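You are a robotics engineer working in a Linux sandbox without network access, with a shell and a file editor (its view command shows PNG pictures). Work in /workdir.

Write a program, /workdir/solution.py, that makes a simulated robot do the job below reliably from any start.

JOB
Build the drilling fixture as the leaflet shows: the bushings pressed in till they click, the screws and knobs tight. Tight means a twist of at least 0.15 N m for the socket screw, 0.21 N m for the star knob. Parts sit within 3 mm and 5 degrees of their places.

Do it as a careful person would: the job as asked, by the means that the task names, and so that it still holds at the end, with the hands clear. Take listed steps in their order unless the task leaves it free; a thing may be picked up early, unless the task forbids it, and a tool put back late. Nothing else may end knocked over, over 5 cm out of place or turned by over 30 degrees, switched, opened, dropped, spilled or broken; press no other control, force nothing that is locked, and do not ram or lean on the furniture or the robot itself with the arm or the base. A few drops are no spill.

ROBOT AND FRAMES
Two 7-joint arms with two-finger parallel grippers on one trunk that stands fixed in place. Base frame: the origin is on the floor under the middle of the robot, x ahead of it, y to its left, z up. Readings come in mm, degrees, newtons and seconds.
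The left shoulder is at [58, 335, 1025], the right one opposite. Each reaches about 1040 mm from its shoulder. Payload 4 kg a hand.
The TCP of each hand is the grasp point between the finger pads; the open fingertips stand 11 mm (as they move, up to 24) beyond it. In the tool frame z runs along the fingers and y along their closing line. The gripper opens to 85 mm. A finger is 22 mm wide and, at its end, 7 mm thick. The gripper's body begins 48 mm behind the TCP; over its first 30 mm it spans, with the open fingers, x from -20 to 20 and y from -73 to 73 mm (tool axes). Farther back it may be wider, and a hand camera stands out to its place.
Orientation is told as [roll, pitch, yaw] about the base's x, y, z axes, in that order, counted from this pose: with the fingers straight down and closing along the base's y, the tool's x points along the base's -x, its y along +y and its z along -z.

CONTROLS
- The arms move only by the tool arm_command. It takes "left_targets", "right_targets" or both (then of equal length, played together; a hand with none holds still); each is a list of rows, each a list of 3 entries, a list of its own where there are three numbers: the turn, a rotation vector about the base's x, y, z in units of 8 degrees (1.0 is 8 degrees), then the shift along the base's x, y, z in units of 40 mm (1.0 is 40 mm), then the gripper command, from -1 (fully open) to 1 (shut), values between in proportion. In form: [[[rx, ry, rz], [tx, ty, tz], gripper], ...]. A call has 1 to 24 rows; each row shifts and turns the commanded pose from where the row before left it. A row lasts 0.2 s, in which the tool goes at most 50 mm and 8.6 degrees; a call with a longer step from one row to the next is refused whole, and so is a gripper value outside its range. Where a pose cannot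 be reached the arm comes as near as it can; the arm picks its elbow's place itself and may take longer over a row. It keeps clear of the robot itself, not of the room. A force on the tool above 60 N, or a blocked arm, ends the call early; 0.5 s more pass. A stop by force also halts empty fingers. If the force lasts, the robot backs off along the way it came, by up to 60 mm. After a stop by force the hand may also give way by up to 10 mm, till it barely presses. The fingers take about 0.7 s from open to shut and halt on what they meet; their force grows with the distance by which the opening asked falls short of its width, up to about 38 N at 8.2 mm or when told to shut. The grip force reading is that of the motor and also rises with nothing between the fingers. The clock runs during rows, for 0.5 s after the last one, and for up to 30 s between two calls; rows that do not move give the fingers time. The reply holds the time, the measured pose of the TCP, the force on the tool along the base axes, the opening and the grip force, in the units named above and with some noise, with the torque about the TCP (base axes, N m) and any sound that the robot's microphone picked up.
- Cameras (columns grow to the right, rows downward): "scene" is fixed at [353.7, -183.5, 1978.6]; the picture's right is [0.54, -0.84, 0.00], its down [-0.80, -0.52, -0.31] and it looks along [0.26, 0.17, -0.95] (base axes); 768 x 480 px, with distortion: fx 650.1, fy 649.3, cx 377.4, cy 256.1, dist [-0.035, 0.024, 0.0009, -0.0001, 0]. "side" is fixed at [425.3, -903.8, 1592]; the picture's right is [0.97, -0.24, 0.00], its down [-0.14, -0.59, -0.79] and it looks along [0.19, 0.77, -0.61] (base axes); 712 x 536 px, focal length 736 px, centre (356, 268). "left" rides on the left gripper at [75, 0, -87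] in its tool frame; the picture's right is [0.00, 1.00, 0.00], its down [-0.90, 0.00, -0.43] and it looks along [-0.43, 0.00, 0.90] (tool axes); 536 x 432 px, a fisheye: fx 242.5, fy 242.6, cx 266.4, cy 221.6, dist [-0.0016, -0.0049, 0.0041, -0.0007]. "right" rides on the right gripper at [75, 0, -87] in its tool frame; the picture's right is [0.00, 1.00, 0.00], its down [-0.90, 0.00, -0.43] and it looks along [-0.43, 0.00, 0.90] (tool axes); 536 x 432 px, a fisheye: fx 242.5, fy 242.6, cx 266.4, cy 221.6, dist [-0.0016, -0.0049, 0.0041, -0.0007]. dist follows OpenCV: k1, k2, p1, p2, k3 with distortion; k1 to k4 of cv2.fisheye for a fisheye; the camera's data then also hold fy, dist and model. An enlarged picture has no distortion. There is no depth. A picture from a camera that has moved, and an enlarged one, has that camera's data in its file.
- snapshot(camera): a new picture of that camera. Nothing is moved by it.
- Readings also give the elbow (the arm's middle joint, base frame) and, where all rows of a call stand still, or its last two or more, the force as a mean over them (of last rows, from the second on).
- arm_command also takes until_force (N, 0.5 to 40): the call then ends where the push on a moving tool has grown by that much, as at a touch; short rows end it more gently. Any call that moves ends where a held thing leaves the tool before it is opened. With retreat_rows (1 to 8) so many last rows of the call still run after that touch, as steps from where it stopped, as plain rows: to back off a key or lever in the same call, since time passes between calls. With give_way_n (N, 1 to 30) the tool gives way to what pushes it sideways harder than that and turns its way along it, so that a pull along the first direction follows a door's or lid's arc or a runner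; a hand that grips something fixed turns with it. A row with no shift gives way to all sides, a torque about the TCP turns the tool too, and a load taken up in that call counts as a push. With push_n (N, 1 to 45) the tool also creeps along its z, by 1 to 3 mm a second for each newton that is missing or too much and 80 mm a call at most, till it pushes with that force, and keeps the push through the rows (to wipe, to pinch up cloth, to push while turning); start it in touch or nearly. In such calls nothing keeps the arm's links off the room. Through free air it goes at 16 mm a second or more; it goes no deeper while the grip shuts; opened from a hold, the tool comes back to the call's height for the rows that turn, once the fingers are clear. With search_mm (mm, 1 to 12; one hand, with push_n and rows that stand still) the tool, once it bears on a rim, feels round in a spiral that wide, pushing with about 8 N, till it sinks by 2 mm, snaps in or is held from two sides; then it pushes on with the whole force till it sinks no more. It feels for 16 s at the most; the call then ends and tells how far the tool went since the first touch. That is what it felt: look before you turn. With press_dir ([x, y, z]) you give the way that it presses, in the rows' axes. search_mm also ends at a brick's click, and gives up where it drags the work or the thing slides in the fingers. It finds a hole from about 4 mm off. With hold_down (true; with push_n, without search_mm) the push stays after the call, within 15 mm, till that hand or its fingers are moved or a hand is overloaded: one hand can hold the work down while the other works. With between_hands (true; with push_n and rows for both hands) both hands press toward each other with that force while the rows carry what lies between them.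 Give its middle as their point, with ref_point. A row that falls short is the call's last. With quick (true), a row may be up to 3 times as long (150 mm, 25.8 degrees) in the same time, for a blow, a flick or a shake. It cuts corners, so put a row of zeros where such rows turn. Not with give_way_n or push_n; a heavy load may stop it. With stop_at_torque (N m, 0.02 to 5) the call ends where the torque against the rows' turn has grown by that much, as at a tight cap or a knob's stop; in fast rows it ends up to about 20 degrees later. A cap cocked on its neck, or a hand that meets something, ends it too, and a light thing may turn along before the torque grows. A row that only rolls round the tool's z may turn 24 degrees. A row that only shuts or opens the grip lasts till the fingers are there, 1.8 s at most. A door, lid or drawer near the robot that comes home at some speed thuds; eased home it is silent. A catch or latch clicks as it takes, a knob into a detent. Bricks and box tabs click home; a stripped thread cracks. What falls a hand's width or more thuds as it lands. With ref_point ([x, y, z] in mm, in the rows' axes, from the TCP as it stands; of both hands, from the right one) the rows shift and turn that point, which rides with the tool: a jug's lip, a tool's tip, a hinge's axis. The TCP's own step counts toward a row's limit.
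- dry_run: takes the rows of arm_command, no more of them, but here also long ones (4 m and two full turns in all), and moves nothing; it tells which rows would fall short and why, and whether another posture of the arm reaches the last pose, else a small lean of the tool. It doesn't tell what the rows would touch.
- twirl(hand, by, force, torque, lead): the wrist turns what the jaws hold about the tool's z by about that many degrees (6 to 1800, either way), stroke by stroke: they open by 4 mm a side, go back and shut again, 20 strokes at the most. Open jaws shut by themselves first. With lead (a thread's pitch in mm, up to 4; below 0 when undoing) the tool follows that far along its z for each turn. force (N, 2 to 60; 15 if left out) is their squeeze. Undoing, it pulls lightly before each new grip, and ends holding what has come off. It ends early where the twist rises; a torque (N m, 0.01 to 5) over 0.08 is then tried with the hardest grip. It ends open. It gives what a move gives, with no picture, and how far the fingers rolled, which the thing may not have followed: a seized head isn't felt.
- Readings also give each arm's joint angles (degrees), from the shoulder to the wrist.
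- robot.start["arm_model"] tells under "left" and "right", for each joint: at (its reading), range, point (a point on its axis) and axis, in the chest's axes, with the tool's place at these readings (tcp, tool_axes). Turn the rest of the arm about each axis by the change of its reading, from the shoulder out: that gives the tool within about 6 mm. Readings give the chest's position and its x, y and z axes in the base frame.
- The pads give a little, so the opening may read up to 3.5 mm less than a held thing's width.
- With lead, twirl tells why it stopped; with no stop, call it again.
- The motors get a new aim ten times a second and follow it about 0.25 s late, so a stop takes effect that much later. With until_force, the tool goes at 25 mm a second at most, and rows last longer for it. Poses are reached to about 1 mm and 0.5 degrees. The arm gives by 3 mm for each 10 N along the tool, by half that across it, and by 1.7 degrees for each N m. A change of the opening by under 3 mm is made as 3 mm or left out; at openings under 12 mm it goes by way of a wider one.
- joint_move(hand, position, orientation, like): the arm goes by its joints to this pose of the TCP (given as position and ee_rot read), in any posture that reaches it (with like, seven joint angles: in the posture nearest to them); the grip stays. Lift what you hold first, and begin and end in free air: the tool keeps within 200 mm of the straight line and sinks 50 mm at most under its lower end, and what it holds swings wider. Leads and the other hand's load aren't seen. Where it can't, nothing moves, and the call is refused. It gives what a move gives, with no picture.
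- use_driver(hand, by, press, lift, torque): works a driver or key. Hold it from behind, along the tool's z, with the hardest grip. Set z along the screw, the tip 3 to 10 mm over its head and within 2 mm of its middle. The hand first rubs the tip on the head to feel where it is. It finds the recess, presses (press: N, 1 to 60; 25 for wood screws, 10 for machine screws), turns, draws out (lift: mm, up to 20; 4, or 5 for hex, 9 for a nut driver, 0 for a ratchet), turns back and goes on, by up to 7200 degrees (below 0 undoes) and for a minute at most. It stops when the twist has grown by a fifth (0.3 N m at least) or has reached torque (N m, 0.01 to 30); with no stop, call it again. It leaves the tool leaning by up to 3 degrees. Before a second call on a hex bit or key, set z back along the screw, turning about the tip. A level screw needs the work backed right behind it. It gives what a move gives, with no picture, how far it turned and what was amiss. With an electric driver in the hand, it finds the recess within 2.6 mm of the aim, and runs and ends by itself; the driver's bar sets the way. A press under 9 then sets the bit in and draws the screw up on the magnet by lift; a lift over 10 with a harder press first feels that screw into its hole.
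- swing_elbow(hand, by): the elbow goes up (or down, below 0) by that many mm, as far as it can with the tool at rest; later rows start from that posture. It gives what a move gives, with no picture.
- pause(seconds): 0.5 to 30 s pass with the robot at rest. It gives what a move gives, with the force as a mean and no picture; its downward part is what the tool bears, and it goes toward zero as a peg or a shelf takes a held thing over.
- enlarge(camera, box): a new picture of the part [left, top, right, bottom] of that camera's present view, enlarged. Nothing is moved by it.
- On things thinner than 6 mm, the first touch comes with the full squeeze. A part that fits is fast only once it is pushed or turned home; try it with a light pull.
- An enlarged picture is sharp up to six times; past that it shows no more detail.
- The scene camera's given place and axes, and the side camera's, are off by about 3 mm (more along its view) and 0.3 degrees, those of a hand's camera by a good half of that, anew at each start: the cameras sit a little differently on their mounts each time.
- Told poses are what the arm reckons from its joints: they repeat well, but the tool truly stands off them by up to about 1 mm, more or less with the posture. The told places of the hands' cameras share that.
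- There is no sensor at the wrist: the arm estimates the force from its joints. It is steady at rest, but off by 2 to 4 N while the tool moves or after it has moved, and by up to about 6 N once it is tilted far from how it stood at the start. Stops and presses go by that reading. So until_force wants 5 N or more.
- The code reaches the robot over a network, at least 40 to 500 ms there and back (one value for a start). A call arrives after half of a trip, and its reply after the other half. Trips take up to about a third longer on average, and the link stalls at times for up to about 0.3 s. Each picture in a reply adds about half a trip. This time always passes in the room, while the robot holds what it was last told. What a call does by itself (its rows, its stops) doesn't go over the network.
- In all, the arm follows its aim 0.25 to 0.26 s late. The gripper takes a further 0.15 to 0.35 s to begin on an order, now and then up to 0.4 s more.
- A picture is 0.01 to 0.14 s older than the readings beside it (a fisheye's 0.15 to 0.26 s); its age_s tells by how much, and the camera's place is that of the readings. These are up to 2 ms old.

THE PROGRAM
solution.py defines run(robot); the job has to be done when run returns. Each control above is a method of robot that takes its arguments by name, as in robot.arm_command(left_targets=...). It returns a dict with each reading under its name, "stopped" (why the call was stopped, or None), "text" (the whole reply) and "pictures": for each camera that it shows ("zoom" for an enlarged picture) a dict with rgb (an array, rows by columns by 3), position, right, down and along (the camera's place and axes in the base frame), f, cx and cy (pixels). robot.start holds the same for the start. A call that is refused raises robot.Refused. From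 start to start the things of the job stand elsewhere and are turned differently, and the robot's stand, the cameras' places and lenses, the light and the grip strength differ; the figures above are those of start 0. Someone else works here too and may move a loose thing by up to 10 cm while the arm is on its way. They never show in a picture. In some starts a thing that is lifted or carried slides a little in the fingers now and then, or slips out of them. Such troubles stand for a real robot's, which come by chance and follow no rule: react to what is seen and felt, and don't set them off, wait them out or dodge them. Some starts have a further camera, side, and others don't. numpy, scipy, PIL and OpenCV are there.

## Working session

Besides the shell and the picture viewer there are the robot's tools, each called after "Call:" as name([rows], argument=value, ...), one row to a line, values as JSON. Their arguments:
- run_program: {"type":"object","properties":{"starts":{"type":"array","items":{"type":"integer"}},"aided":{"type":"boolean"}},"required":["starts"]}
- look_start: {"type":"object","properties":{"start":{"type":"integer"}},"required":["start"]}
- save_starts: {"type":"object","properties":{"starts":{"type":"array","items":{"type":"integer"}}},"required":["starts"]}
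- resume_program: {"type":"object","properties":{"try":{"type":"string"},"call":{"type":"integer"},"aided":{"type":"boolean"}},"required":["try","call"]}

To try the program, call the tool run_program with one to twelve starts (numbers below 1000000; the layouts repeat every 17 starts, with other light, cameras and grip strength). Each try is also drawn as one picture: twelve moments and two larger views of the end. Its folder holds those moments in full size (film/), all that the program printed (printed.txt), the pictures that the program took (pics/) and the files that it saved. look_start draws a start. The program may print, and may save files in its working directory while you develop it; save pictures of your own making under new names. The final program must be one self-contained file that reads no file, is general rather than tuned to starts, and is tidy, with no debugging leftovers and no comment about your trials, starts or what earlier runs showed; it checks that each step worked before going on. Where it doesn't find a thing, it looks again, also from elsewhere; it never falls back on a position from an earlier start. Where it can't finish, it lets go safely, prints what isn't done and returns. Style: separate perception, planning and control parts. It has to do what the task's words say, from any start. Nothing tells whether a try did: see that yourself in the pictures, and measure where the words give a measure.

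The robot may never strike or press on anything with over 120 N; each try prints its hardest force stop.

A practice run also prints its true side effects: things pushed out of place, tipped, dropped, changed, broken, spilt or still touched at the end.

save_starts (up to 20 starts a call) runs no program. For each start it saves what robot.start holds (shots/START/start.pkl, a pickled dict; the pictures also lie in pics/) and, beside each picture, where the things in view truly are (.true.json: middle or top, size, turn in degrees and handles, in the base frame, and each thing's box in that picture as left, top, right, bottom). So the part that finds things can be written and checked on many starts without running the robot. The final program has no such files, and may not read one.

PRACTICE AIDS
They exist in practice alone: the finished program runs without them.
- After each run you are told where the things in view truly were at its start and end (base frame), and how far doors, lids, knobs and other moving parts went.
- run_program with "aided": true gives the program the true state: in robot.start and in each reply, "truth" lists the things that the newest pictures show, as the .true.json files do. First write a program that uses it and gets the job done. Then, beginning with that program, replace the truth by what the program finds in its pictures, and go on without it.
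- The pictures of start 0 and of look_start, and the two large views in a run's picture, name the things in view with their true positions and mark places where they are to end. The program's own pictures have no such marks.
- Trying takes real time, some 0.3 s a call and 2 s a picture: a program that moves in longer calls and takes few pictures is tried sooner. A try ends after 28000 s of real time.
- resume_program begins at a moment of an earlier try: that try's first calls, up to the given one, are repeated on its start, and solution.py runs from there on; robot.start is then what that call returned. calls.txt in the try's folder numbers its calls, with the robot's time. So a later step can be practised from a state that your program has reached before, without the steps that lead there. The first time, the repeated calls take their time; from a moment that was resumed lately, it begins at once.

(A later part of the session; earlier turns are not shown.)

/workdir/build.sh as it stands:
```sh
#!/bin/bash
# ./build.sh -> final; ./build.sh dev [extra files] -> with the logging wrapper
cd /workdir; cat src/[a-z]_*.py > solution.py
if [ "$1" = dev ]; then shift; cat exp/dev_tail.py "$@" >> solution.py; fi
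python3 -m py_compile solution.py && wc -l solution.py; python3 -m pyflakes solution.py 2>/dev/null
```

```bash
cd /workdir; bash build.sh >/dev/null 2>&1; wc -l solution.py; cat exp/drops2.py; cat exp/rp.py; cat /tmp/a.py; W=170 ./L 024_start113 60 150
```

```text
2281 solution.py

# ---- practice only: a short job with many drops of moving parts ----
_DR = {'rng': None, 'left': {BRIDGE: 3, FENCE: 4, KNOB: 1, RED: 1}, 'at': None, 'load': None}
_fo = Hand.follow
def _fo2(self, poses, **o):
    if _DR['rng'] is None: _DR['rng'] = np.random.default_rng(int(abs(self.rig.overhead.mount[:3, 3]).sum() * 10))
    k = None if self.load is None else self.load.kind
    if k is not None and self.origin is not _DR['load']:
        _DR['load'], _DR['at'] = self.origin, (16 + _DR['rng'].uniform(0, 260)) if k.small or self.origin[2, 2] > .8 else 1e9
    if _DR['left'].get(k) and not o and self.opening == 0:
        for i, (a, b) in enumerate(zip([self.pose] + poses, poses[:19])):
            _DR['at'] -= length((a - b)[:3, 3])
            if _DR['at'] < 0:
                _DR['left'][k] -= 1; _DR['at'] = 1e9
                rows = self.rows(line(self.pose, poses[0], 45, 8.5) + (poses + poses[-1:] * 4)[1:i + 4])
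                for row in rows[self.name + '_targets'][max(i - 1, 0):]: row[2] = 1 - 2 * (self.gap + 5) / 85
                self.rig.do('arm_command', **rows); self.rig.do('arm_command', **self.rows([self.pose]))
                print('INJECT', k.name, (b @ inverse(self.grasp.tool))[:3, 3].round())
                return _fo(self, [self.pose])
    return _fo(self, poses, **o)
Hand.follow = _fo2
def _build(self):
    self.lookout.get_bearings()
    self.complete(BRIDGE_SEAT)
    self.persist(self.draw_base_near, 6)
    for seat in (BUSHING_SEATS[0], FENCE_SEAT): self.complete(seat)
    self.persist(partial(self.mount, KNOB_SEATS[0], []), 7)
Job.build = _build
_sv = Lookout.survey
Lookout.survey = staticmethod(lambda ahead, camera: None if camera.hand is None and int(camera.mount[2, 3] * 10) % 3 == 0 else _sv(ahead, camera))
"""Replay helpers: R=Run('011_start4'); name,args,res=R[i]; R.show([i,...])"""
exec(open('/workdir/exp/off.py').read())
import os
KINDS={k.name:k for k in list(globals().values()) if isinstance(k,Kind)}
class Run:
    def __init__(s,d):
        s.d='/workdir/runs/'+d; s.rec=pickle.load(open(s.d+'/rec.pkl','rb'))
        ns=[int(l.split()[0]) for l in open(s.d+'/calls.txt') if l.split()[3].startswith('enlarge') and 'refus' not in l]
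        fs=sorted(glob.glob(s.d+'/pics/*_zoom.png'),key=lambda f:int(os.path.basename(f).split('_')[0]))
        for l in open(s.d+'/log.txt') if d.startswith('015') else ():
            if 'REFUSED' in l: k=int(l[1:].split()[0]); ns=[n+(n>=k) for n in ns]
        s.files=dict(zip(ns,fs)); s.arms={n:Arm(n,[0,0,1024.7]) for n in('left','right')}
        if len(ns)!=len(fs): print('pics',len(ns),len(fs))
    def dec(s,x):
        if isinstance(x,tuple) and x and isinstance(x[0],str):
            if x[0]=='view':
                f=f'{s.d}/v{x[1]}.jpg'; rgb=cv2.imread(s.files.get(x[1],f) if not os.path.exists(f) else f)[...,::-1].copy()
                v=View(dict(x[2],rgb=rgb),x[3],x[4],s.dec(x[5]));v.rgb=rgb;v.truth=x[6];v.n=x[1];return v
            if x[0]=='kind': return gripper(x[2]) if x[1]=='hand' else KINDS[x[1]]
            if x[0]=='thing': return Thing(s.dec(x[1]),x[2],x[3])
            if x[0]=='world': return World(s.dec(x[1]))
            if x[0]=='arm': return s.arms[x[1]]
        if isinstance(x,list): return [s.dec(e) for e in x]
        return x
    def __getitem__(s,i):
        name,n,a,r=s.rec[i]; return name,s.dec(a),s.dec(r)
    def tiles(s,i,size=400,k=1.5):
        name,a,r=s[i];kind=a[0]
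        if name=='find': views,pose,others=[a[1]],r[0][1] if r else None,a[2].things
        elif name in('credit','agreement'): views,pose,others=a[2],a[1],a[3] if len(a)>3 else ()
        elif name=='fit': views,pose,others=a[2],r,a[5] if len(a)>5 else ()
        elif name=='refit': views,pose,others=a[2],r[1],a[4] if len(a)>4 else ()
        if pose is None: return [label(cv2.resize(v.rgb,(size,size)),f'#{i}') for v in views]
        return [label(draw(v,[(kind,pose)],others,(apply(pose,kind.shape.middle),kind.shape.radius*(k if kind.small else 1)),size),f'#{i} {name}') for v in views]
    def show(s,ids,cols=3,size=400,k=1.5,out='/workdir/pics/a.png'):
        sheet([t for i in ids for t in s.tiles(i,size,k)],cols,out)
def sheet(T,cols=3,out='/workdir/pics/a.png'):
    cols=min(cols,len(T));T=T+[T[0]*0]*(-len(T)%cols)
    cv2.imwrite(out,np.vstack([np.hstack(T[i:i+cols]) for i in range(0,len(T),cols)])[...,::-1])
def P(p): return '%s t%.1f y%.1f' % (p[:3, 3].round(1), angle_between(p[:3, 2], UP), np.degrees(np.arctan2(p[1, 0], p[0, 0])))
exec(open('/workdir/exp/rp.py').read())
import re
for d,keys in eval(sys.argv[1]):
    R=Run(d)
    ids=[int(re.search(r'#(\d+)',l)[1]) for l in open(R.d+'/log.txt') if 'plan_transfer' in l and 'exact=0' in l and any(' c%s '%k in l for k in keys)]
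    for i in ids[-5:]:
        if R.rec[i-1][0] not in('fit','refit'): continue
        a=R[i][1];th,w=a[0],a[2];th=min((t for t in w.things if t.kind is th.kind),key=lambda t:length(t.middle-th.middle))
        tr=plan_transfer(th,a[1],w,a[3])
        pl=next(((s,p) for pt,s in useful_pushes(th,w) if (p:=plan_push(th,pt,s,w,a[3]))),None)
        print(d,i,th.middle.round(),'c%.1f g%.1f w%.0f'%(tr.cost,tr.grasp.cost,tr.grasp.width),None if pl is None else (pl[0].round(),P(pl[1][1])),flush=True)
[67] #48 find bridge [0.42 0.3 0.29] [ 860.9 -207.5 761.8] t6.0 y-178.8
[68] #54 find bridge [0.36 0.2 0.19] [ 861.3 -207.6 761.1] t6.0 y-178.8
[68] #55 fit bridge [ 866.3 -205.7 760.8] t27.3 y178.2 d[ 0.08 1.3 -1.03] a5.0
[68] #56 fit bridge [ 864.2 -205.7 761.4] t14.5 y-178.1 d[-0.37 1.35 0.09] a6.0
[68] #57 fit bridge [ 862.4 -208.6 758. ] t5.1 y-179.3 d[ 1.6 -0.01 0.9 ] a3.1
[68] #58 fit bridge [ 861.1 -207.7 761.6] t5.5 y-179.1 d[ 1.78 -0.07 0.53] a15.3
[68] #59 fit bridge [ 857.1 -207.4 757.5] t33.1 y-170.5 d[-1.95 0.87 -0.72] a2.0
[68] #60 fit bridge [ 867.4 -205.5 762.4] t33.9 y176.3 d[-1.55 1.4 0.16] a12.9
[68] #61 fit bridge [ 856.6 -203.8 770.2] t37.4 y-168.3 d[ 0.5 1.8 -0.33] a8.8
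[68] #62 fit bridge [ 872.3 -205.4 761.6] t77.9 y139.1 d[-1.28 2.92 -0.95] a2.3
[68] #63 credit bridge 0.25
[68] #64 credit bridge 0.30
[68] #65 credit bridge 0.36
[68] #66 credit bridge 0.36
[68] #67 credit bridge 0.27
[68] #68 credit bridge 0.25
[68] #69 credit bridge 0.28
[68] #70 credit bridge 0.32
[68] #71 credit bridge 0.36
[68] #72 credit bridge 0.29
[68] #73 credit bridge 0.36
[68] #74 credit bridge 0.29
[68] #75 credit bridge 0.36
[69] #77 fit bridge [ 845.1 -134.8 754.4] t59.6 y-4.8 d[-1.31 -2.39 1.12] a3.9
[69] #78 fit bridge [ 841.4 -130.5 760.5] t50.4 y2.6 d[-0.8 0.21 0.11] a5.0
[69] #79 fit bridge [ 840.8 -130.8 766.8] t38.8 y-2.7 d[-1.42 -1. -0.6 ] a9.7
[69] #80 fit bridge [ 848.8 -132.5 764.2] t9.3 y-7.0 d[ 1.8 -1.51 2.28] a6.9
[69] #81 fit bridge [ 850.7 -132.2 766.8] t4.1 y-6.9 d[ 2.04 -1.64 0.95] a4.0
[69] #82 fit bridge [ 857.7 -133.9 776.8] t87.0 y-80.7 d[-0.3 -2.8 0.3] a4.7
[69] #83 fit bridge [ 863.2 -136.1 757.9] t59.8 y-19.2 d[ 0.35 -1.93 0.58] a1.6
[69] #84 fit bridge [ 855. -132.4 764.3] t17.9 y-8.4 d[ 2.92 -1.04 2.08] a3.4
[69] #85 credit bridge 0.22
[69] #86 credit bridge 0.20
[69] #87 credit bridge 0.21
[69] #88 credit bridge 0.22
[69] #89 credit bridge 0.21
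[69] #90 credit bridge 0.26
[69] #91 credit bridge 0.17
[69] #92 credit bridge 0.24
[69] #93 credit bridge 0.26
[69] #94 credit bridge 0.24
[69] #95 credit bridge 0.24
[69] #96 credit bridge 0.23
[69] #97 credit bridge 0.26
[69] #98 find fence [0.92 0.67 0.66] [715.3 32.5 756. ] t0.2 y90.0
[69] #99 find fence [0.55 0.1 0.07] [724.1 32.6 756.3] t0.1 y89.9
[69] #100 find fence [0.39 0.37 0.36] [ 485.2 -545.8 740.4] t0.0 y0.0
[69] #101 find fence [0.89 0.45 0.34] [715.4 32.3 756.3] t0.1 y90.0
[69] #103 find fence [0.94 0.73 0.7 ] [715.2 32.4 756.1] t0.1 y90.0
[69] #104 find fence [0.44 0.43 0.43] [ 485.3 -637.1 740.4] t0.0 y-180.0
[70] #108 find fence [0.87 0.21 0.15] [715.3 32.4 755.9] t0.1 y90.0
[70] #109 find star knob [0.44 0.42 0.41] [ 721.4 -337.3 787.5] t89.4 y-63.2
[70] #110 find star knob [0.37 0.34 0.33] [ 694.2 -254.9 798.8] t65.7 y-178.4
[70] #111 find star knob [0.37 0.33 0.3 ] [ 693.5 -260.3 798.7] t64.8 y-179.9
[70] #112 find star knob [0.96 0.94 0.59] [668.8 264.7 740.4] t0.4 y41.8
[70] #113 find star knob [0.45 0.33 0.19] [ 689.2 -251.6 798.7] t64.9 y122.8
[70] #114 find star knob [0.99 0.6 0.49] [705. 170.5 749.4] t0.3 y40.3
[70] #116 find star knob [0.97 0.83 0.64] [668.7 264.7 740.4] t0.3 y41.8
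[70] #118 find star knob [0.99 0.96 0.61] [668.7 264.7 740.4] t0.3 y41.5
[71] #119 find star knob [0.98 0.47 0.45] [668.9 264.9 740.4] t0.8 y40.8
[72] #120 find star knob [0.99 0.48 0.42] [705.2 170.4 749.4] t0.8 y40.2
[72] #121 find green bushing [0.96 0.52 0.42] [ 657.3 -344.4 771.4] t0.1 y-1.3
[72] #122 find green bushing [0.96 0.49 0.49] [ 657.4 -344.4 771.4] t0.1 y-0.7
[72] #123 find green bushing [0.96 0.53 0.48] [ 657.3 -344.5 771.4] t0.2 y1.5
[72] #125 find green bushing [0.47 0.39 0.37] [ 656.8 -343.8 782.4] t179.3 y-0.0
[73] #131 find green bushing [0.92 0.47 0.36] [ 657.3 -344.4 771.4] t0.2 y1.9
[73] #132 find red bushing [0.93 0.67 0.56] [ 705.2 -344.4 771.4] t0.2 y0.3
[73] #133 find red bushing [0.96 0.61 0.52] [ 705.3 -344.4 771.4] t0.1 y0.3
[73] #134 find red bushing [0.97 0.62 0.47] [ 705.3 -344.4 771.4] t0.3 y-0.2
[73] #136 find red bushing [0.96 0.61 0.51] [ 705.3 -344.5 771.4] t0.1 y-1.2
[74] #142 find red bushing [0.96 0.47 0.46] [ 705.2 -344.3 771.4] t0.2 y0.3
[74] #143 find yellow bushing [0.93 0.42 0.4 ] [ 610.2 -344.4 771.4] t0.5 y2.6
[74] #144 find yellow bushing [0.48 0.42 0.37] [ 605.8 -329.7 781.9] t74.1 y2.6
[74] #145 find yellow bushing [0.9 0.42 0.34] [ 610.2 -344.5 771.4] t0.5 y0.7
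[74] #146 find yellow bushing [0.45 0.39 0.3 ] [694. -69.1 800.4] t90.6 y-95.7
[74] #148 find yellow bushing [0.48 0.44 0.4 ] [703.9 -38.2 778.4] t88.0 y-1.0
[74] #151 find yellow bushing [0.45 0.38 0.25] [ 685.2 -788.1 750.9] t73.9 y84.5
[75] #153 find yellow bushing [0.92 0.5 0.27] [ 610.4 -344.5 771.4] t0.2 y-2.5
[75] #154 find stop pin [0.48 0.43 0.39] [704. -41.2 796.4] t90.2 y-87.3
[75] #155 find stop pin [0.98 0.6 0.47] [ 747.3 -344.3 771.4] t0.0 y-2.2
[75] #156 find stop pin [0.97 0.64 0.41] [ 747.3 -344.3 771.4] t0.1 y0.5
[75] #157 find stop pin [0.48 0.44 0.44] [704.1 -41.3 796.4] t90.1 y-87.4
[75] #158 find stop pin [0.97 0.61 0.52] [ 747.2 -344.4 771.4] t0.2 y-1.2
[75] #159 find stop pin [0.47 0.44 0.43] [703.9 -41.3 796.4] t90.3 y-87.6
[75] #160 find stop pin [0.47 0.42 0.42] [ 682.9 -784.5 747.4] t89.6 y4.5
[75] #162 find stop pin [0.44 0.42 0.41] [ 688.7 -781.3 753.4] t1.1 y-0.0
[76] #164 find stop pin [0.97 0.57 0.41] [ 747.2 -344.2 771.4] t0.2 y5.5
[76] #165 find socket screw [0.92 0.86 0.48] [ 617.7 -189.3 755.9] t83.9 y-163.0
[76] #166 find socket screw [0.69 0.64 0.22] [ 617.6 -189. 755.8] t84.4 y-163.0
[76] #167 find socket screw [0.91 0.81 0.42] [ 617.6 -189.2 756. ] t83.5 y-162.9
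[76] #171 find socket screw [0.82 0.41 0.27] [ 596.4 -423.1 755.8] t84.6 y-58.4
[76] #172 find socket screw [0.4 0.33 0.23] [540.7 112. 746.8] t84.5 y-0.8
[76] #174 find socket screw [0.35 0.34 0.32] [900.7 428.1 746.8] t84.6 y-12.2
[77] #175 find socket screw [0.9 0.52 0.38] [ 617.6 -189.1 755.9] t84.0 y-162.8
[78] #176 find socket screw [0.72 0.4 0.27] [ 596.4 -423.1 755.7] t85.2 y-58.5
[78] >> search bridge
[87] #182 fit bridge [ 865.3 -167. 760.6] t95.8 y-113.9 d[ 1.12 -0.01 0.11] a5.7
[87] #183 fit bridge [ 860.1 -168.1 780.3] t6.8 y-0.6 d[-2.52 3. 7.48] a8.2
[87] #184 fit bridge [ 857.8 -169.8 774.2] t23.5 y4.3 d[0.09 0.72 0.84] a6.7
[87] #185 fit bridge [ 861. -171.8 786.9] t14.6 y-1.2 d[ 1.54 3.07 -2.07] a3.0
[87] #186 fit bridge [ 857.8 -169.4 775.7] t22.2 y3.2 d[ 0.66 2.3 -1.63] a9.8
[87] #187 fit bridge [ 863.5 -171.7 781.2] t18.3 y-1.1 d[-0.26 1.38 4.08] a11.8
[87] #188 fit bridge [ 869.1 -167. 756.6] t45.6 y-8.2 d[-0.49 0.83 -2.23] a1.0
[87] #189 fit bridge [ 851.9 -166.9 761.5] t41.3 y5.6 d[ 0.46 1.16 -1.04] a4.3
[87] #190 credit bridge 0.63
[87] #191 credit bridge 0.34
[87] #192 credit bridge 0.22
[87] #193 credit bridge 0.27
[87] #194 credit bridge 0.23
[87] #195 credit bridge 0.24
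[87] #196 credit bridge 0.20
[87] #197 credit bridge 0.21
[87] #198 credit bridge 0.63
[87] #199 credit bridge 0.63
[87] #200 credit bridge 0.62
[87] #201 credit bridge 0.62
[87] #202 credit bridge 0.63
[87] >> fetch bridge
[87] #203 plan_transfer NONE
[90] >> measure bridge right
[99] #208 fit bridge [ 852. -164.5 753.1] t84.2 y-116.7 d[ 0.66 2.23 -6.12] a1.7
[99] #209 fit bridge [ 867. -186.2 759.6] t6.1 y179.0 d[ 4.42 3.85 -7.35] a5.1
[99] #210 fit bridge [ 866.5 -186.1 764.1] t9.1 y-0.9 d[ 5.11 3.46 -2.86] a5.4
[99] #211 fit bridge [ 853.3 -159.3 741. ] t84.2 y-107.9 d[ 2.42 -2.68 -2.2 ] a15.0
[99] #212 fit bridge [ 853.2 -160. 742.2] t84.2 y-108.4 d[ 2.67 -0.82 -5. ] a2.8
[99] #213 fit bridge [ 861.7 -163.4 751.7] t30.4 y-171.1 d[ 1.37 0.57 -2.15] a7.7
[99] #214 fit bridge [ 861.3 -164.6 759.5] t26.4 y-173.1 d[1.17 2.28 1.89] a6.0
[99] #215 fit bridge [ 859.8 -160.5 750.3] t37.3 y-166.0 d[ 1.84 0.58 -0.04] a16.6
[99] #216 fit bridge [ 861.2 -171.8 771.1] t155.2 y-0.5 d[-0.26 0.47 0.92] a2.7
[99] #217 fit bridge [ 845.5 -160.1 747.8] t110.4 y-17.5 d[-5.37 -0.61 -2.49] a3.6
[99] #218 fit bridge [ 857.5 -178.2 783.8] t139.5 y-3.1 d[ 1.63 1.71 -1.37] a5.3
[99] #219 credit bridge 0.46
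[99] #220 credit bridge 0.45
[99] #221 credit bridge 0.28
[99] #222 credit bridge 0.30
[99] #223 credit bridge 0.24
[99] #224 credit bridge 0.24
[99] #225 credit bridge 0.35
[99] #226 credit bridge 0.17
[99] #227 credit bridge 0.46
[99] #228 credit bridge 0.45
[99] #229 credit bridge 0.46
[99] #230 credit bridge 0.45
[99] #231 credit bridge 0.46
[99] #232 fit bridge [ 863. -197.9 781.1] t12.7 y179.6 d[-0.5 1.67 -1.97] a3.2
[99] #233 fit bridge [ 858.8 -204.2 790.4] t6.5 y179.0 d[-0.73 -0.26 -0.55] a3.8
[99] #234 fit bridge [ 857.1 -205.5 786.8] t16.5 y176.6 d[-0.15 -1.71 -4.37] a1.8
[99] #235 fit bridge [ 851.2 -183.2 757.1] t84.1 y-105.1 d[-1.3 0.85 -4.09] a5.9
[99] #236 fit bridge [ 871. -185.7 758.5] t25.2 y-179.1 d[ 1.14 1.27 -1.08] a5.5
[99] #237 fit bridge [ 857.1 -205.5 786.8] t16.4 y176.6 d[ 1.86 -1.74 -4.39] a14.5
[99] #238 fit bridge [ 863.1 -205.5 798.7] t51.7 y-172.9 d[-1.04 0.62 1.18] a8.7
[99] #239 fit bridge [ 855.7 -201. 797.3] t48.8 y175.2 d[-0.21 2.36 4.04] a3.9
[99] #240 credit bridge 0.18
[99] #241 credit bridge 0.19
[99] #242 credit bridge 0.22
[99] #243 credit bridge 0.40
[99] #244 credit bridge 0.33
[99] #245 credit bridge 0.22
[99] #246 credit bridge 0.16
[99] #247 credit bridge 0.18
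[99] #248 credit bridge 0.40
[99] #249 credit bridge 0.40
[99] #250 credit bridge 0.40
[99] #251 credit bridge 0.41
[99] #252 credit bridge 0.41
[99] #253 credit bridge 0.42
[99] #254 credit bridge 0.30
[99] #255 credit bridge 0.24
[99] #256 credit bridge 0.46
[99] #257 credit bridge 0.41
[99] #258 refit bridge 0.53 [ 854.1 -150.4 733.6] t84.5 y-107.1 d[ 0.84 8.97 -7.42] a0.3
[99] PRINT Setback: the bridge is not where it was seen.
[99] >> let_go
[104] #260 refit parts board 0.79 [ 715.6 -149.3 749.4] t0.0 y0.1 d[ 0.1 -0.08 0. ] a0.0
[105] #261 refit base 0.91 [ 725.1 -149.4 749.4] t0.0 y0.0 d[-0.03 0.07 0. ] a0.0
[105] STATE
[105] >> mount bridge
[105] >> review
[106] #262 refit parts board 0.78 [ 715.6 -149.3 749.4] t0.0 y0.1 d[ 0.1 -0.09 0. ] a0.0
[107] #263 refit base 0.91 [ 725.1 -149.4 749.4] t0.0 y0.0 d[-0.03 0.07 0. ] a0.0
[108] #264 refit leaflet 0.35 [ 863.7 -233.8 740.4] t0.0 y4.9 d[5.48 1.39 0. ] a1.5
[109] #265 fit fence [715.2 31.9 755.9] t1.8 y90.0 d[-0.04 -0.2 0. ] a1.6
[109] #266 credit fence 0.93
[110] #267 fit star knob [705.2 170.4 749.4] t1.0 y40.2 d[0. 0.03 0. ] a0.3
[110] #268 credit star knob 0.99
[111] #269 fit star knob [668.9 264.9 740.4] t1.2 y40.8 d[-0.04 0.04 0. ] a0.3
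[111] #270 credit star knob 0.99
[112] #271 fit green bushing [ 657.3 -344.4 771.4] t0.0 y1.9 d[0.03 0.01 0. ] a0.2
[112] #272 credit green bushing 0.92
[113] #273 fit red bushing [ 705.2 -344.4 771.4] t0.3 y0.0 d[ 0.01 -0.04 0. ] a0.4
[113] #274 credit red bushing 0.95
[114] #275 fit yellow bushing [ 610.4 -344.5 771.4] t0.2 y-2.5 d[-0.01 -0.01 0. ] a0.1
[114] #276 credit yellow bushing 0.92
[115] #277 fit stop pin [ 747.2 -344.2 771.4] t0.2 y5.7 d[-0. 0.01 0. ] a0.2
[115] #278 credit stop pin 0.97
[116] #279 fit socket screw [ 617.6 -189.1 755.9] t83.8 y-162.9 d[ 0.01 -0.03 0. ] a0.2
[116] #280 credit socket screw 0.91
[117] #281 fit socket screw [ 596.4 -423.1 755.6] t85.7 y-58.1 d[-0.04 0.07 0. ] a0.7
[117] #282 credit socket screw 0.67
[127] #287 find bridge [0.41 0.31 0.3 ] [ 860.9 -207.6 761.8] t6.0 y-178.8
[128] #294 fit bridge [ 860.9 -204.8 772.1] t23.4 y178.8 d[ 0.56 0.91 -3.74] a8.4
[128] #295 fit bridge [ 859.2 -206.9 765.5] t5.9 y-178.9 d[ 3.55 -0.87 -9.88] a2.6
[128] #296 fit bridge [ 857.5 -204. 774. ] t14.0 y-179.4 d[-1.54 1.6 -1.56] a4.4
[128] #297 fit bridge [ 857.9 -206.1 770.5] t5.7 y-178.9 d[ 2.59 0.81 -0.85] a15.2
[128] #298 fit bridge [ 855.3 -203.8 771.7] t19.5 y-173.6 d[0. 2.64 0.02] a13.5
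[128] #299 fit bridge [ 866.1 -204.8 774.8] t46.6 y173.9 d[ 1.29 1.03 -2.73] a1.6
[128] #300 fit bridge [ 852.9 -201.6 780.3] t37.9 y-167.4 d[ 0.82 3.34 -0.49] a8.4
[128] #301 fit bridge [ 871.4 -208.4 763.8] t77.2 y149.4 d[-1.19 1.35 -0.98] a2.0
[128] #302 credit bridge 0.33
[128] #303 credit bridge 0.41
[128] #304 credit bridge 0.35
[128] #305 credit bridge 0.36
[128] #306 credit bridge 0.32
[128] #307 credit bridge 0.08
[128] #308 credit bridge 0.29
[128] #309 credit bridge 0.30
[128] #310 credit bridge 0.41
[128] #311 credit bridge 0.35
[128] #312 credit bridge 0.42
[128] #313 credit bridge 0.36
[128] #314 credit bridge 0.41
[129] #316 fit bridge [ 846.7 -132.7 764.9] t71.3 y-134.3 d[ 0.03 -0.55 0.18] a3.6
[129] #317 fit bridge [ 864.7 -133.4 762.4] t17.5 y177.5 d[ 1.32 -1.12 2.11] a5.7
[129] #318 fit bridge [ 859.8 -134.4 759. ] t4.7 y178.1 d[ 1.46 -1.43 2.96] a12.1
[129] #319 fit bridge [ 863.5 -136.4 747.7] t4.9 y176.7 d[ 0.3 -1.69 -0.28] a5.5
[129] #320 fit bridge [ 855.6 -129.2 769.4] t13.9 y-176.8 d[0.42 0.98 1.23] a20.0
[129] #321 fit bridge [ 847.5 -134.3 765.9] t78.0 y-124.9 d[ 1.06 -1.71 0.4 ] a11.4
[129] #322 fit bridge [ 862.8 -132.4 766.1] t30.7 y173.7 d[ 1.39 -0.85 1.15] a1.6
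[129] #323 fit bridge [ 865.4 -132.9 771.6] t44.7 y173.0 d[ 2.17 -1.71 1.63] a1.1
[129] #324 credit bridge 0.34
[129] #325 credit bridge 0.30
[129] #326 credit bridge 0.34
[129] #327 credit bridge 0.37
[129] #328 credit bridge 0.30
[129] #329 credit bridge 0.37
[129] #330 credit bridge 0.29
[129] #331 credit bridge 0.29
[129] #332 credit bridge 0.37
[129] #333 credit bridge 0.33
[129] #334 credit bridge 0.38
[129] #335 credit bridge 0.33
[129] #336 credit bridge 0.37
[129] >> search bridge
[138] #342 fit bridge [ 864.4 -166.5 769.1] t96.1 y-113.8 d[-0.74 3.22 2.6 ] a6.1
[138] #343 fit bridge [ 865.8 -171.8 757. ] t10.4 y0.2 d[ 2.43 -2.47 -5.91] a1.7
[138] #344 fit bridge [ 857.2 -171.4 773.2] t26.6 y6.5 d[-2.41 -0.72 1.72] a7.6
[138] #345 fit bridge [ 871. -177.6 765.1] t31.3 y-0.3 d[ 3.16 -4.97 -6.72] a16.4
[138] #346 fit bridge [ 856.6 -171.9 775. ] t27.9 y7.3 d[-0.22 -0.37 -0.63] a6.4
[138] #347 fit bridge [ 863.5 -173.8 785.9] t22.7 y-0.6 d[ 1.19 2.48 -1.4 ] a7.9
[138] #348 fit bridge [ 871.2 -171.6 765.2] t62.5 y5.1 d[-0.46 -0.62 -1.3 ] a3.3
[138] #349 fit bridge [ 866.9 -171.8 764.8] t41.0 y4.6 d[ 0.85 -0.48 0.27] a5.0
[138] #350 credit bridge 0.67
[138] #351 credit bridge 0.17
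[138] #352 credit bridge 0.29
[138] #353 credit bridge 0.36
[138] #354 credit bridge 0.30
[138] #355 credit bridge 0.25
[138] #356 credit bridge 0.27
[138] #357 credit bridge 0.25
[138] #358 credit bridge 0.67
[138] #359 credit bridge 0.66
[138] #360 credit bridge 0.69
[138] #361 credit bridge 0.69
[138] #362 credit bridge 0.69
[138] >> fetch bridge
[138] #363 plan_transfer NONE
[141] >> measure bridge right
[150] #368 fit bridge [ 850.7 -164.4 762.7] t84.1 y70.0 d[ 0.29 1.83 -4.93] a2.5
[150] #369 fit bridge [ 863.9 -146.8 763.3] t7.3 y177.2 d[ 3.43 3.62 -1.83] a4.5
[150] #370 fit bridge [ 866.7 -185.7 760.6] t6.8 y179.1 d[ 7.15 1.94 -4.73] a5.2
[150] #371 fit bridge [ 848.1 -152.8 749. ] t99.7 y135.4 d[-1.92 3.71 -4.58] a1.0
[150] #372 fit bridge [ 851.9 -156.3 753.2] t84.1 y77.2 d[-1.68 2.35 -2.48] a0.3
[150] #373 fit bridge [ 860.7 -169.7 764.9] t17.2 y2.3 d[ 1.3 -2.07 -0.78] a5.1
[150] #374 fit bridge [ 860.6 -169.7 765.2] t17.4 y2.5 d[ 1.62 0.4 -4.54] a9.7
[150] #375 fit bridge [ 860.6 -177.7 780.7] t4.2 y-0.0 d[ 0.73 0.81 -0.68] a3.3
[150] #376 fit bridge [ 858.8 -187.9 805.3] t169.1 y178.7 d[ 1.74 -1.29 -1.93] a10.3
[150] #377 fit bridge [ 862.6 -155.2 739.6] t25.6 y6.7 d[ 3.79 -1.08 -6.46] a21.8
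[150] #378 fit bridge [ 853.5 -184.3 802.4] t134.9 y178.4 d[-0.38 -0.18 1.08] a6.1
[150] #379 credit bridge 0.31
[150] #380 credit bridge 0.37
[150] #381 credit bridge 0.27
[150] #382 credit bridge 0.28
[150] #383 credit bridge 0.18
[150] #384 credit bridge 0.15
[150] #385 credit bridge 0.28
[150] #386 credit bridge 0.17
[150] #387 credit bridge 0.37
[150] #388 credit bridge 0.36
[150] #389 credit bridge 0.37
[150] #390 credit bridge 0.37
[150] #391 credit bridge 0.37
[150] #392 fit bridge [ 852.8 -135.9 746.6] t85.6 y-177.4 d[ 2.19 4.2 -9.01] a4.7
[150] #393 fit bridge [ 863. -138. 741.1] t17.9 y176.9 d[-0.54 3.11 -8.32] a3.1
[150] #394 fit bridge [ 868.7 -136.1 749.2] t4.5 y178.9 d[2.57 4.42 0.05] a5.2
[150] #395 fit bridge [ 862.2 -165.8 787.6] t13.7 y179.7 d[-1.03 -0.28 2.27] a3.2
[150] #396 fit bridge [ 862.3 -137. 745.6] t18.2 y179.7 d[ 0.85 3.18 -3.89] a12.1
[150] #397 fit bridge [ 866.1 -140.1 755.1] t95.7 y56.8 d[ 2.01 2.93 -5.72] a20.6
[150] #398 fit bridge [ 863.5 -165.6 784.1] t20.0 y179.4 d[-0.64 -0.38 -1.48] a10.4
[150] #399 fit bridge [ 872.6 -142.2 759.3] t57.9 y-174.4 d[ 1.9 4.16 -1.07] a13.3
[150] #400 credit bridge 0.65
[150] #401 credit bridge 0.42
[150] #402 credit bridge 0.60
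[150] #403 credit bridge 0.20
[150] #404 credit bridge 0.43
[150] #405 credit bridge 0.41
[150] #406 credit bridge 0.19
[150] #407 credit bridge 0.32
[150] #408 credit bridge 0.65
[150] #409 credit bridge 0.66
[150] #410 credit bridge 0.62
[150] #411 credit bridge 0.63
[150] #412 credit bridge 0.66
[150] #413 credit bridge 0.34
[150] #414 credit bridge 0.21
[150] #415 credit bridge 0.23
[150] #416 credit bridge 0.37
[150] #417 credit bridge 0.66
[150] #418 refit bridge 0.81 [ 867.4 -134.7 738.8] t94.0 y-130.4 d[ 0.61 1.42 -8.84] a4.7
[150] #419 plan_transfer NONE
[150] STATE
[150] >> review
```

```bash
cd /workdir; cat src/e_control.py; ls runs/024_start113 runs/024_start113/film | head -40
```

```text
# ======================================================================================
# Control: the hands and the cameras
# ======================================================================================


class Setback(Exception):
    """A step did not come out as it should."""


class Rig:
    """The robot's controls, its latest readings and the count of clicks that it has heard."""

    def __init__(self, robot):
        self.robot, self.readings, self.clicks = robot, robot.start, 0
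        self.at_rest = True
        self.hands = [Hand(self, Arm(name, robot.start["chest position"])) for name in ("left", "right")]
        self.arms = [hand.arm for hand in self.hands]
        self.overhead = Camera(self, "scene")

    def do(self, control, **arguments):
        try:
            reply = getattr(self.robot, control)(**arguments)
        except self.robot.Refused as refusal:
            raise Setback(f"{control} was refused: {refusal}") from None
        if "left_position" in reply:
            self.readings, self.at_rest = reply, control == "pause"
        self.clicks += any(sound in str(reply.get("heard")) for sound in ("snap", "click"))
        return reply

    def come_to_rest(self):
        if not self.at_rest:
            self.do("pause", seconds=0.6)

    def hand_of(self, arm):
        return self.hands[self.arms.index(arm)]


class Camera:
    def __init__(self, rig, name, hand=None):
        self.rig, self.name, self.hand = rig, name, hand
        self.lens = rig.robot.start["pictures"][name]
        self.size = np.array(self.lens["rgb"].shape[1::-1])
        self.mount = self.told_pose(self.lens) if hand is None else inverse(hand.pose) @ self.told_pose(self.lens)
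        self.error = np.eye(4)

    @staticmethod
    def told_pose(picture):
        axes = np.c_[picture["right"], picture["down"], picture["along"]]
        return pose_of(picture["position"], Rotation.from_matrix(axes).as_matrix())

    @property
    def pose(self):
        return (self.mount if self.hand is None else self.hand.pose @ self.mount) @ self.error

    def frame(self, centre, radius):
        """The part of the camera's whole picture that holds a ball."""
        local = apply(inverse(self.pose), centre)
        rim = local + np.c_[circle(12) * radius, np.zeros(12)] @ swing(UP, unit(local)).T
        off_axis = np.radians(np.minimum(angle_between(rim, UP), 85))
        pixels = unit(rim[:, :2]) * self.lens["f"] * (np.tan(off_axis) if self.hand is None else off_axis)[:, None]
        pixels += self.lens["cx"], self.lens["cy"]
        middle, half = (pixels.max(axis=0) + pixels.min(axis=0)) / 2, np.clip(np.ptp(pixels, axis=0) / 2, 40, None)
        return np.clip([middle - half, middle + half], 0, self.size)

    def look(self, centre, radius):
        self.rig.come_to_rest()
        frame = self.frame(centre, radius)
        if np.ptp(frame, axis=0).min() < 30:
            raise Setback(f"the {self.name} camera cannot see that place")
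        picture = self.rig.do("enlarge", camera=self.name, box=frame.ravel().tolist())["pictures"]["zoom"]
        hands = [Thing(gripper(round(max(hand.gap, 0))), hand.pose) for hand in self.rig.hands]
        return View(picture, self.told_pose(picture) @ self.error, centre, hands)

    def look_at(self, thing, margin=14):
        return self.look(thing.middle, thing.kind.shape.radius + margin)


class Hand:
    def __init__(self, rig, arm):
        self.rig, self.arm, self.name = rig, arm, arm.name
        self.opening = min(self.gap, 85)
        self.load = self.grasp = self.origin = None
        self.camera = Camera(rig, arm.name, self)

    def reading(self, name):
        return np.array(self.rig.readings[f"{self.name}_{name}"], float)

    @property
    def pose(self):
        attitude = Rotation.from_euler("xyz", self.reading("ee_rot"), degrees=True)
        return pose_of(self.reading("position"), attitude.as_matrix() @ FINGERS_DOWN)

    @property
    def gap(self):
        return float(self.reading("finger_gap"))

    @property
    def partner(self):
        return next(hand for hand in self.rig.hands if hand is not self)

    @property
    def skeleton(self):
        return self.arm.skeleton(self.pose, self.reading("elbow"))

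    def rows(self, poses):
        squeeze = 1 - 2 * float(self.opening) / 85
        return {f"{self.name}_targets": [
            [(turn_vector(b[:3, :3] @ a[:3, :3].T) / 8).tolist(), ((b - a)[:3, 3] / 40).tolist(), squeeze]
            for a, b in zip([self.pose] + poses, poses)]}

    def follow(self, poses, **options):
        """Moves through poses, one a row, and tells why the move was cut short, if it was."""
        stopped = None
        while poses and not stopped:
            poses = line(self.pose, poses[0], 45, 8.5) + poses[1:]
            stopped = self.rig.do("arm_command", **self.rows(poses[:24]), **options)["stopped"]
            poses = poses[24:]
            if self.load is not None:
                self.load.pose = self.pose @ inverse(self.grasp.tool)
                if not self.holds_something():
                    raise Setback(f"the {self.load.kind.name} is not between the fingers")
        return stopped

    def holds_something(self):
        return self.opening == 0 and self.gap > 5

    def glide(self, goal, pace=20):
        stopped = self.follow(line(self.pose, goal, pace))
        stopped = stopped or next((note for note in self.rig.readings if "out of reach" in note), None)
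        if stopped:
            raise Setback(f"the {self.name} hand was stopped: {stopped}")

    def rise(self, height=HOVER):
        """Goes straight up, slowly at first."""
        start, low = self.pose, shifted(self.pose, min(height, 16) * UP)
        stopped = self.follow(line(start, low, 4) + line(low, self.arm.within_reach(shifted(start, height * UP)), 12))
        if stopped:
            raise Setback(f"the {self.name} hand was stopped: {stopped}")

    def creep(self, goal, pace=2.0, force=8):
        """Moves slowly, stops at a touch, and tells whether the way was free."""
        return not self.follow(line(self.pose, goal, pace), until_force=force)

    def trim(self, goal, point, tolerance=0.35):
        """Goes to a pose nearby, again and again until a point that rides with the tool is on its mark."""
        local = apply(inverse(goal), point)
        for attempt in range(10):
            miss = (apply(self.pose, local) - point) * (1, 1, 0.6)
            if np.linalg.norm(miss, axis=-1).max() < tolerance * (1 + attempt / 12):
                return
            self.glide(goal, 8)

    def set_opening(self, opening):
        self.opening = float(np.clip(opening, 0, 85))
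        if opening > 0:
            self.load = self.grasp = None
        self.follow([self.pose])

    def twirl(self, **arguments):
        """Turns what is between the fingers; tells how far they rolled and whether it has begun to resist."""
        reply = self.rig.do("twirl", hand=self.name, **arguments)
        if reply["stopped"] and not any(sign in reply["stopped"] for sign in ("twist", "turns too hard")):
            raise Setback(f"the turning was stopped: {reply['stopped']}")
        return reply["fingers rolled"], bool(reply["stopped"]) or reply["fingers rolled"] < 100 * reply["strokes"]

    def twist_borne(self, angle):
        """Grips, turns clockwise by a small angle and measures the twist that goes away on letting go."""
        opening, start = self.opening, self.pose
        self.set_opening(0)
        self.follow([turned(self.pose, turn(part * angle * start[:3, 2])) for part in (1 / 3, 2 / 3, 1)])
        holding = self.reading("torque")
        self.set_opening(opening)
        return float((self.reading("torque") - holding) @ start[:3, 2])

    def travel(self, goal, world):
        self.travel_to_any([goal], world)

    def travel_to_any(self, goals, world):
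        """Goes to the first of some poses to which there is a free route that the arm can follow."""
        if max(pose_gap(self.pose, goals[0])) < 2:
            return
        path = self.first_route(goals, world)
        if path is None:
            self.rise(130 - hand_room(self.pose, max(self.gap, 0), world.without(self.load), 130))
            self.mend_posture()
            path = self.first_route(goals, world)
        if path is None:
            raise Setback(f"the {self.name} hand has no free way")
        stopped = self.follow(path)
        if stopped or max(pose_gap(self.pose, path[-1])) > 6:
            raise Setback(f"the {self.name} hand did not arrive: {stopped}")

    def unwind(self):
        """Where it is unclear which way round the wrist is twisted, rolls it back toward the middle of its range."""
        if abs(self.arm.twist(self.pose)) > 160:
            roll = -40 * self.arm.side * np.sign(self.reading("joint angles")[6])
            self.glide(turned(self.pose, turn(roll * self.pose[:3, 2])))

    def first_route(self, goals, world):
        self.unwind()
        load = [] if self.load is None else apply(inverse(self.grasp.tool), self.load.kind.shape.points[::3])
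        for goal in goals:
            path = plan_route(self.arm, self.pose, goal, max(self.gap, 0), load, world.without(self.load),
                              self.partner.skeleton)
            if path is not None and not self.falls_short(path):
                return path
        return None

    def falls_short(self, path):
        marks = path[::-1][::len(path) // 24 + 1][::-1]
        return any("fall short" in note for note in self.rig.do("dry_run", **self.rows(marks)))

    def mend_posture(self):
        """Tries to bring the elbow back up while the tool stays where it is."""
        with suppress(Setback):
            self.rig.do("joint_move", hand=self.name, position=self.reading("position").tolist(),
                        orientation=self.reading("ee_rot").tolist(), like=self.arm.joints(self.pose).tolist())

    def retire(self, world):
        self.travel(self.arm.rest, world)
        if np.abs(self.reading("joint angles") - self.arm.joints(self.pose))[[1, 3, 4, 5, 6]].max() > 20:
            self.mend_posture()

    def go_to_see(self, target, radius, dislike, world, screens=(), **options):
        poses = list(itertools.islice(viewpoints(self.arm, self.pose, target, radius, dislike, world,
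                                                 self.partner.skeleton, screens, **options), 5))
        if not poses:
            raise Setback(f"the {self.name} hand finds no place to look from")
        self.travel_to_any(poses, world)


runs/024_start113:
calls.txt
film
film.png
log.txt
pics
printed.txt
rec.pkl
solution.py
states.pkl

runs/024_start113/film:
00_0s.png
01_46s.png
02_68s.png
03_110s.png
04_177s.png
05_252s.png
06_325s.png
07_455s.png
08_621s.png
09_811s.png
10_901s.png
11_1032s.png
```

```bash
cd /workdir; grep -n -i "leaflet" runs/024_start113/log.txt | cut -c1-170 | head -20; echo; W=170 ./L 024_start113 0 60 | head -60
```

```text
12:[10 24s]   #8 find leaflet [0.55 0.46 0.44] [1076.3 -168.6  733. ] t0.1 y151.8 (7.0s)
50:[54 120s]   #40 fit leaflet [ 858.  -233.2  740.4] t0.0 y3.4 d[ 2.4  -1.02  0.  ] a0.3 (0.0s)
56:[57 120s]   #43 refit leaflet 0.35 [ 863.6 -233.7  740.4] t0.0 y4.9 d[5.45 1.4  0.  ] a1.5 (0.2s)
246:[108 234s]   #264 refit leaflet 0.35 [ 863.7 -233.8  740.4] t0.0 y4.9 d[5.48 1.39 0.  ] a1.5 (0.3s)
399:[158 311s]   #423 refit leaflet 0.35 [ 863.5 -233.7  740.4] t0.0 y4.9 d[5.36 1.41 0.  ] a1.5 (0.3s)
460:[203 382s]   #462 refit leaflet 0.35 [ 863.6 -233.8  740.4] t0.0 y4.9 d[5.47 1.41 0.  ] a1.6 (0.3s)
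500:[230 420s]   #487 refit leaflet 0.36 [ 863.4 -233.7  740.4] t0.0 y4.9 d[5.23 1.44 0.  ] a1.5 (0.3s)
583:[256 458s]   #565 refit leaflet 0.35 [ 863.6 -233.8  740.4] t0.0 y4.9 d[5.46 1.39 0.  ] a1.6 (0.3s)
613:[271 458s]   #588 refit leaflet 0.35 [ 863.6 -233.7  740.4] t0.0 y4.9 d[5.43 1.42 0.  ] a1.5 (0.3s)
696:[297 500s]   #666 refit leaflet 0.35 [ 863.6 -233.7  740.4] t0.0 y4.9 d[5.4  1.45 0.  ] a1.5 (0.3s)
728:[312 500s]   #691 refit leaflet 0.35 [ 863.7 -233.8  740.4] t0.0 y4.9 d[5.49 1.4  0.  ] a1.6 (0.3s)
814:[339 547s]   #771 refit leaflet 0.35 [ 863.6 -233.7  740.4] t0.0 y4.9 d[5.45 1.44 0.  ] a1.6 (0.3s)
846:[354 547s]   #796 refit leaflet 0.35 [ 866.4 -233.9  740.4] t0.0 y4.9 d[8.21 1.22 0.  ] a1.5 (0.3s)
931:[380 589s]   #876 refit leaflet 0.35 [ 866.3 -233.9  740.4] t0.0 y4.9 d[8.09 1.28 0.  ] a1.5 (0.3s)
963:[395 589s]   #901 refit leaflet 0.35 [ 863.6 -233.8  740.4] t0.0 y4.9 d[5.41 1.4  0.  ] a1.5 (0.3s)
1049:[422 637s]   #981 refit leaflet 0.35 [ 863.7 -233.8  740.4] t0.0 y4.9 d[5.52 1.4  0.  ] a1.5 (0.4s)
1081:[437 637s]   #1006 refit leaflet 0.36 [ 863.5 -233.7  740.4] t0.0 y4.9 d[5.36 1.47 0.  ] a1.6 (0.3s)
1166:[463 682s]   #1086 refit leaflet 0.35 [ 863.6 -233.8  740.4] t0.0 y4.9 d[5.39 1.42 0.  ] a1.6 (0.3s)
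1196:[478 682s]   #1109 refit leaflet 0.34 [ 863.6 -233.8  740.4] t0.0 y4.9 d[5.41 1.36 0.  ] a1.6 (0.3s)
1253:[504 724s]   #1161 refit leaflet 0.34 [ 866.3 -233.9  740.4] t0.0 y4.9 d[8.14 1.25 0.  ] a1.5 (0.2s)

[9] #2 find base [0.79 0.41 0.36] [ 716.1 -153.1 749.8] t0.0 y-0.3
[10] #3 fit base [ 717.9 -153.8 744.1] t0.0 y-0.4 d[ 1.78 -0.73 -5.66] a0.0
[10] #4 fit base [ 717.8 -153.8 744.5] t0.0 y179.6 d[ 1.7 -0.65 -5.32] a0.0
[10] #5 agreement base 0.93
[10] #6 agreement base 0.47
[10] #7 find parts board [0.81 0.56 0.29] [ 708.6 -154.1 743.8] t0.0 y-0.3
[10] #8 find leaflet [0.55 0.46 0.44] [1076.3 -168.6 733. ] t0.1 y151.8
[10] >> calibrate left
[15] #10 fit base [ 724.5 -146.5 754.4] t0.2 y0.3 d[ 6.51 7.31 10.26] a0.7
[15] #11 agreement base 0.89
[19] #13 fit base [ 723.1 -150.8 754.5] t0.4 y0.0 d[ 5.05 3.09 10.34] a0.5
[19] #14 agreement base 0.90
[23] #16 fit base [ 725.1 -146.7 753.9] t0.3 y0.0 d[7.36 7.13 9.73] a0.5
[23] #17 agreement base 0.92
[27] #19 fit base [ 721.1 -148. 753.5] t0.1 y0.2 d[3.23 5.76 9.41] a0.5
[27] #20 agreement base 0.78
[27] #21 solve_mount [-0.52 -0.47 5.64] [-0.04 -0.08 -0.01] base [ 724.7 -149.7 749.2] t0.0 y0.1
[30] >> calibrate right
[34] #24 fit base [ 727. -149.3 747.5] t0.1 y-0.1 d[9.03 4.48 3.35] a0.3
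[34] #25 agreement base 0.93
[38] #27 fit base [ 725.5 -148.6 747.5] t0.2 y-0.0 d[7.66 5.11 3.38] a0.4
[38] #28 agreement base 0.88
[43] #30 fit base [ 725.3 -151.8 746.9] t0.2 y-0.0 d[7.34 1.98 2.73] a0.4
[43] #31 agreement base 0.85
[47] #33 fit base [ 725.4 -148.2 746.7] t0.2 y-0.0 d[7.41 5.6 2.61] a0.4
[47] #34 agreement base 0.90
[47] #35 solve_mount [-0.67 -0.03 -2.74] [ 0.01 -0.01 0.01] base [ 725.5 -149.3 749.6] t0.0 y-0.0
[52] #37 fit base [ 717.9 -154. 744.1] t0.0 y-0.4 d[ 0.01 -0.12 -0.06] a0.0
[52] #38 agreement base 0.94
[53] #39 fit parts board [ 715.5 -149.3 749.4] t0.0 y0.1 d[-0.17 0.52 0. ] a0.0
[54] #40 fit leaflet [ 858. -233.2 740.4] t0.0 y3.4 d[ 2.4 -1.02 0. ] a0.3
[54] STATE
[54] >> mount bridge
[54] >> review
[55] #41 refit parts board 0.78 [ 715.6 -149.3 749.4] t0.0 y0.1 d[ 0.11 -0.07 0. ] a0.0
[56] #42 refit base 0.91 [ 725.1 -149.4 749.4] t0.0 y0.0 d[-0.03 0.07 0. ] a0.0
[57] #43 refit leaflet 0.35 [ 863.6 -233.7 740.4] t0.0 y4.9 d[5.45 1.4 0. ] a1.5
```

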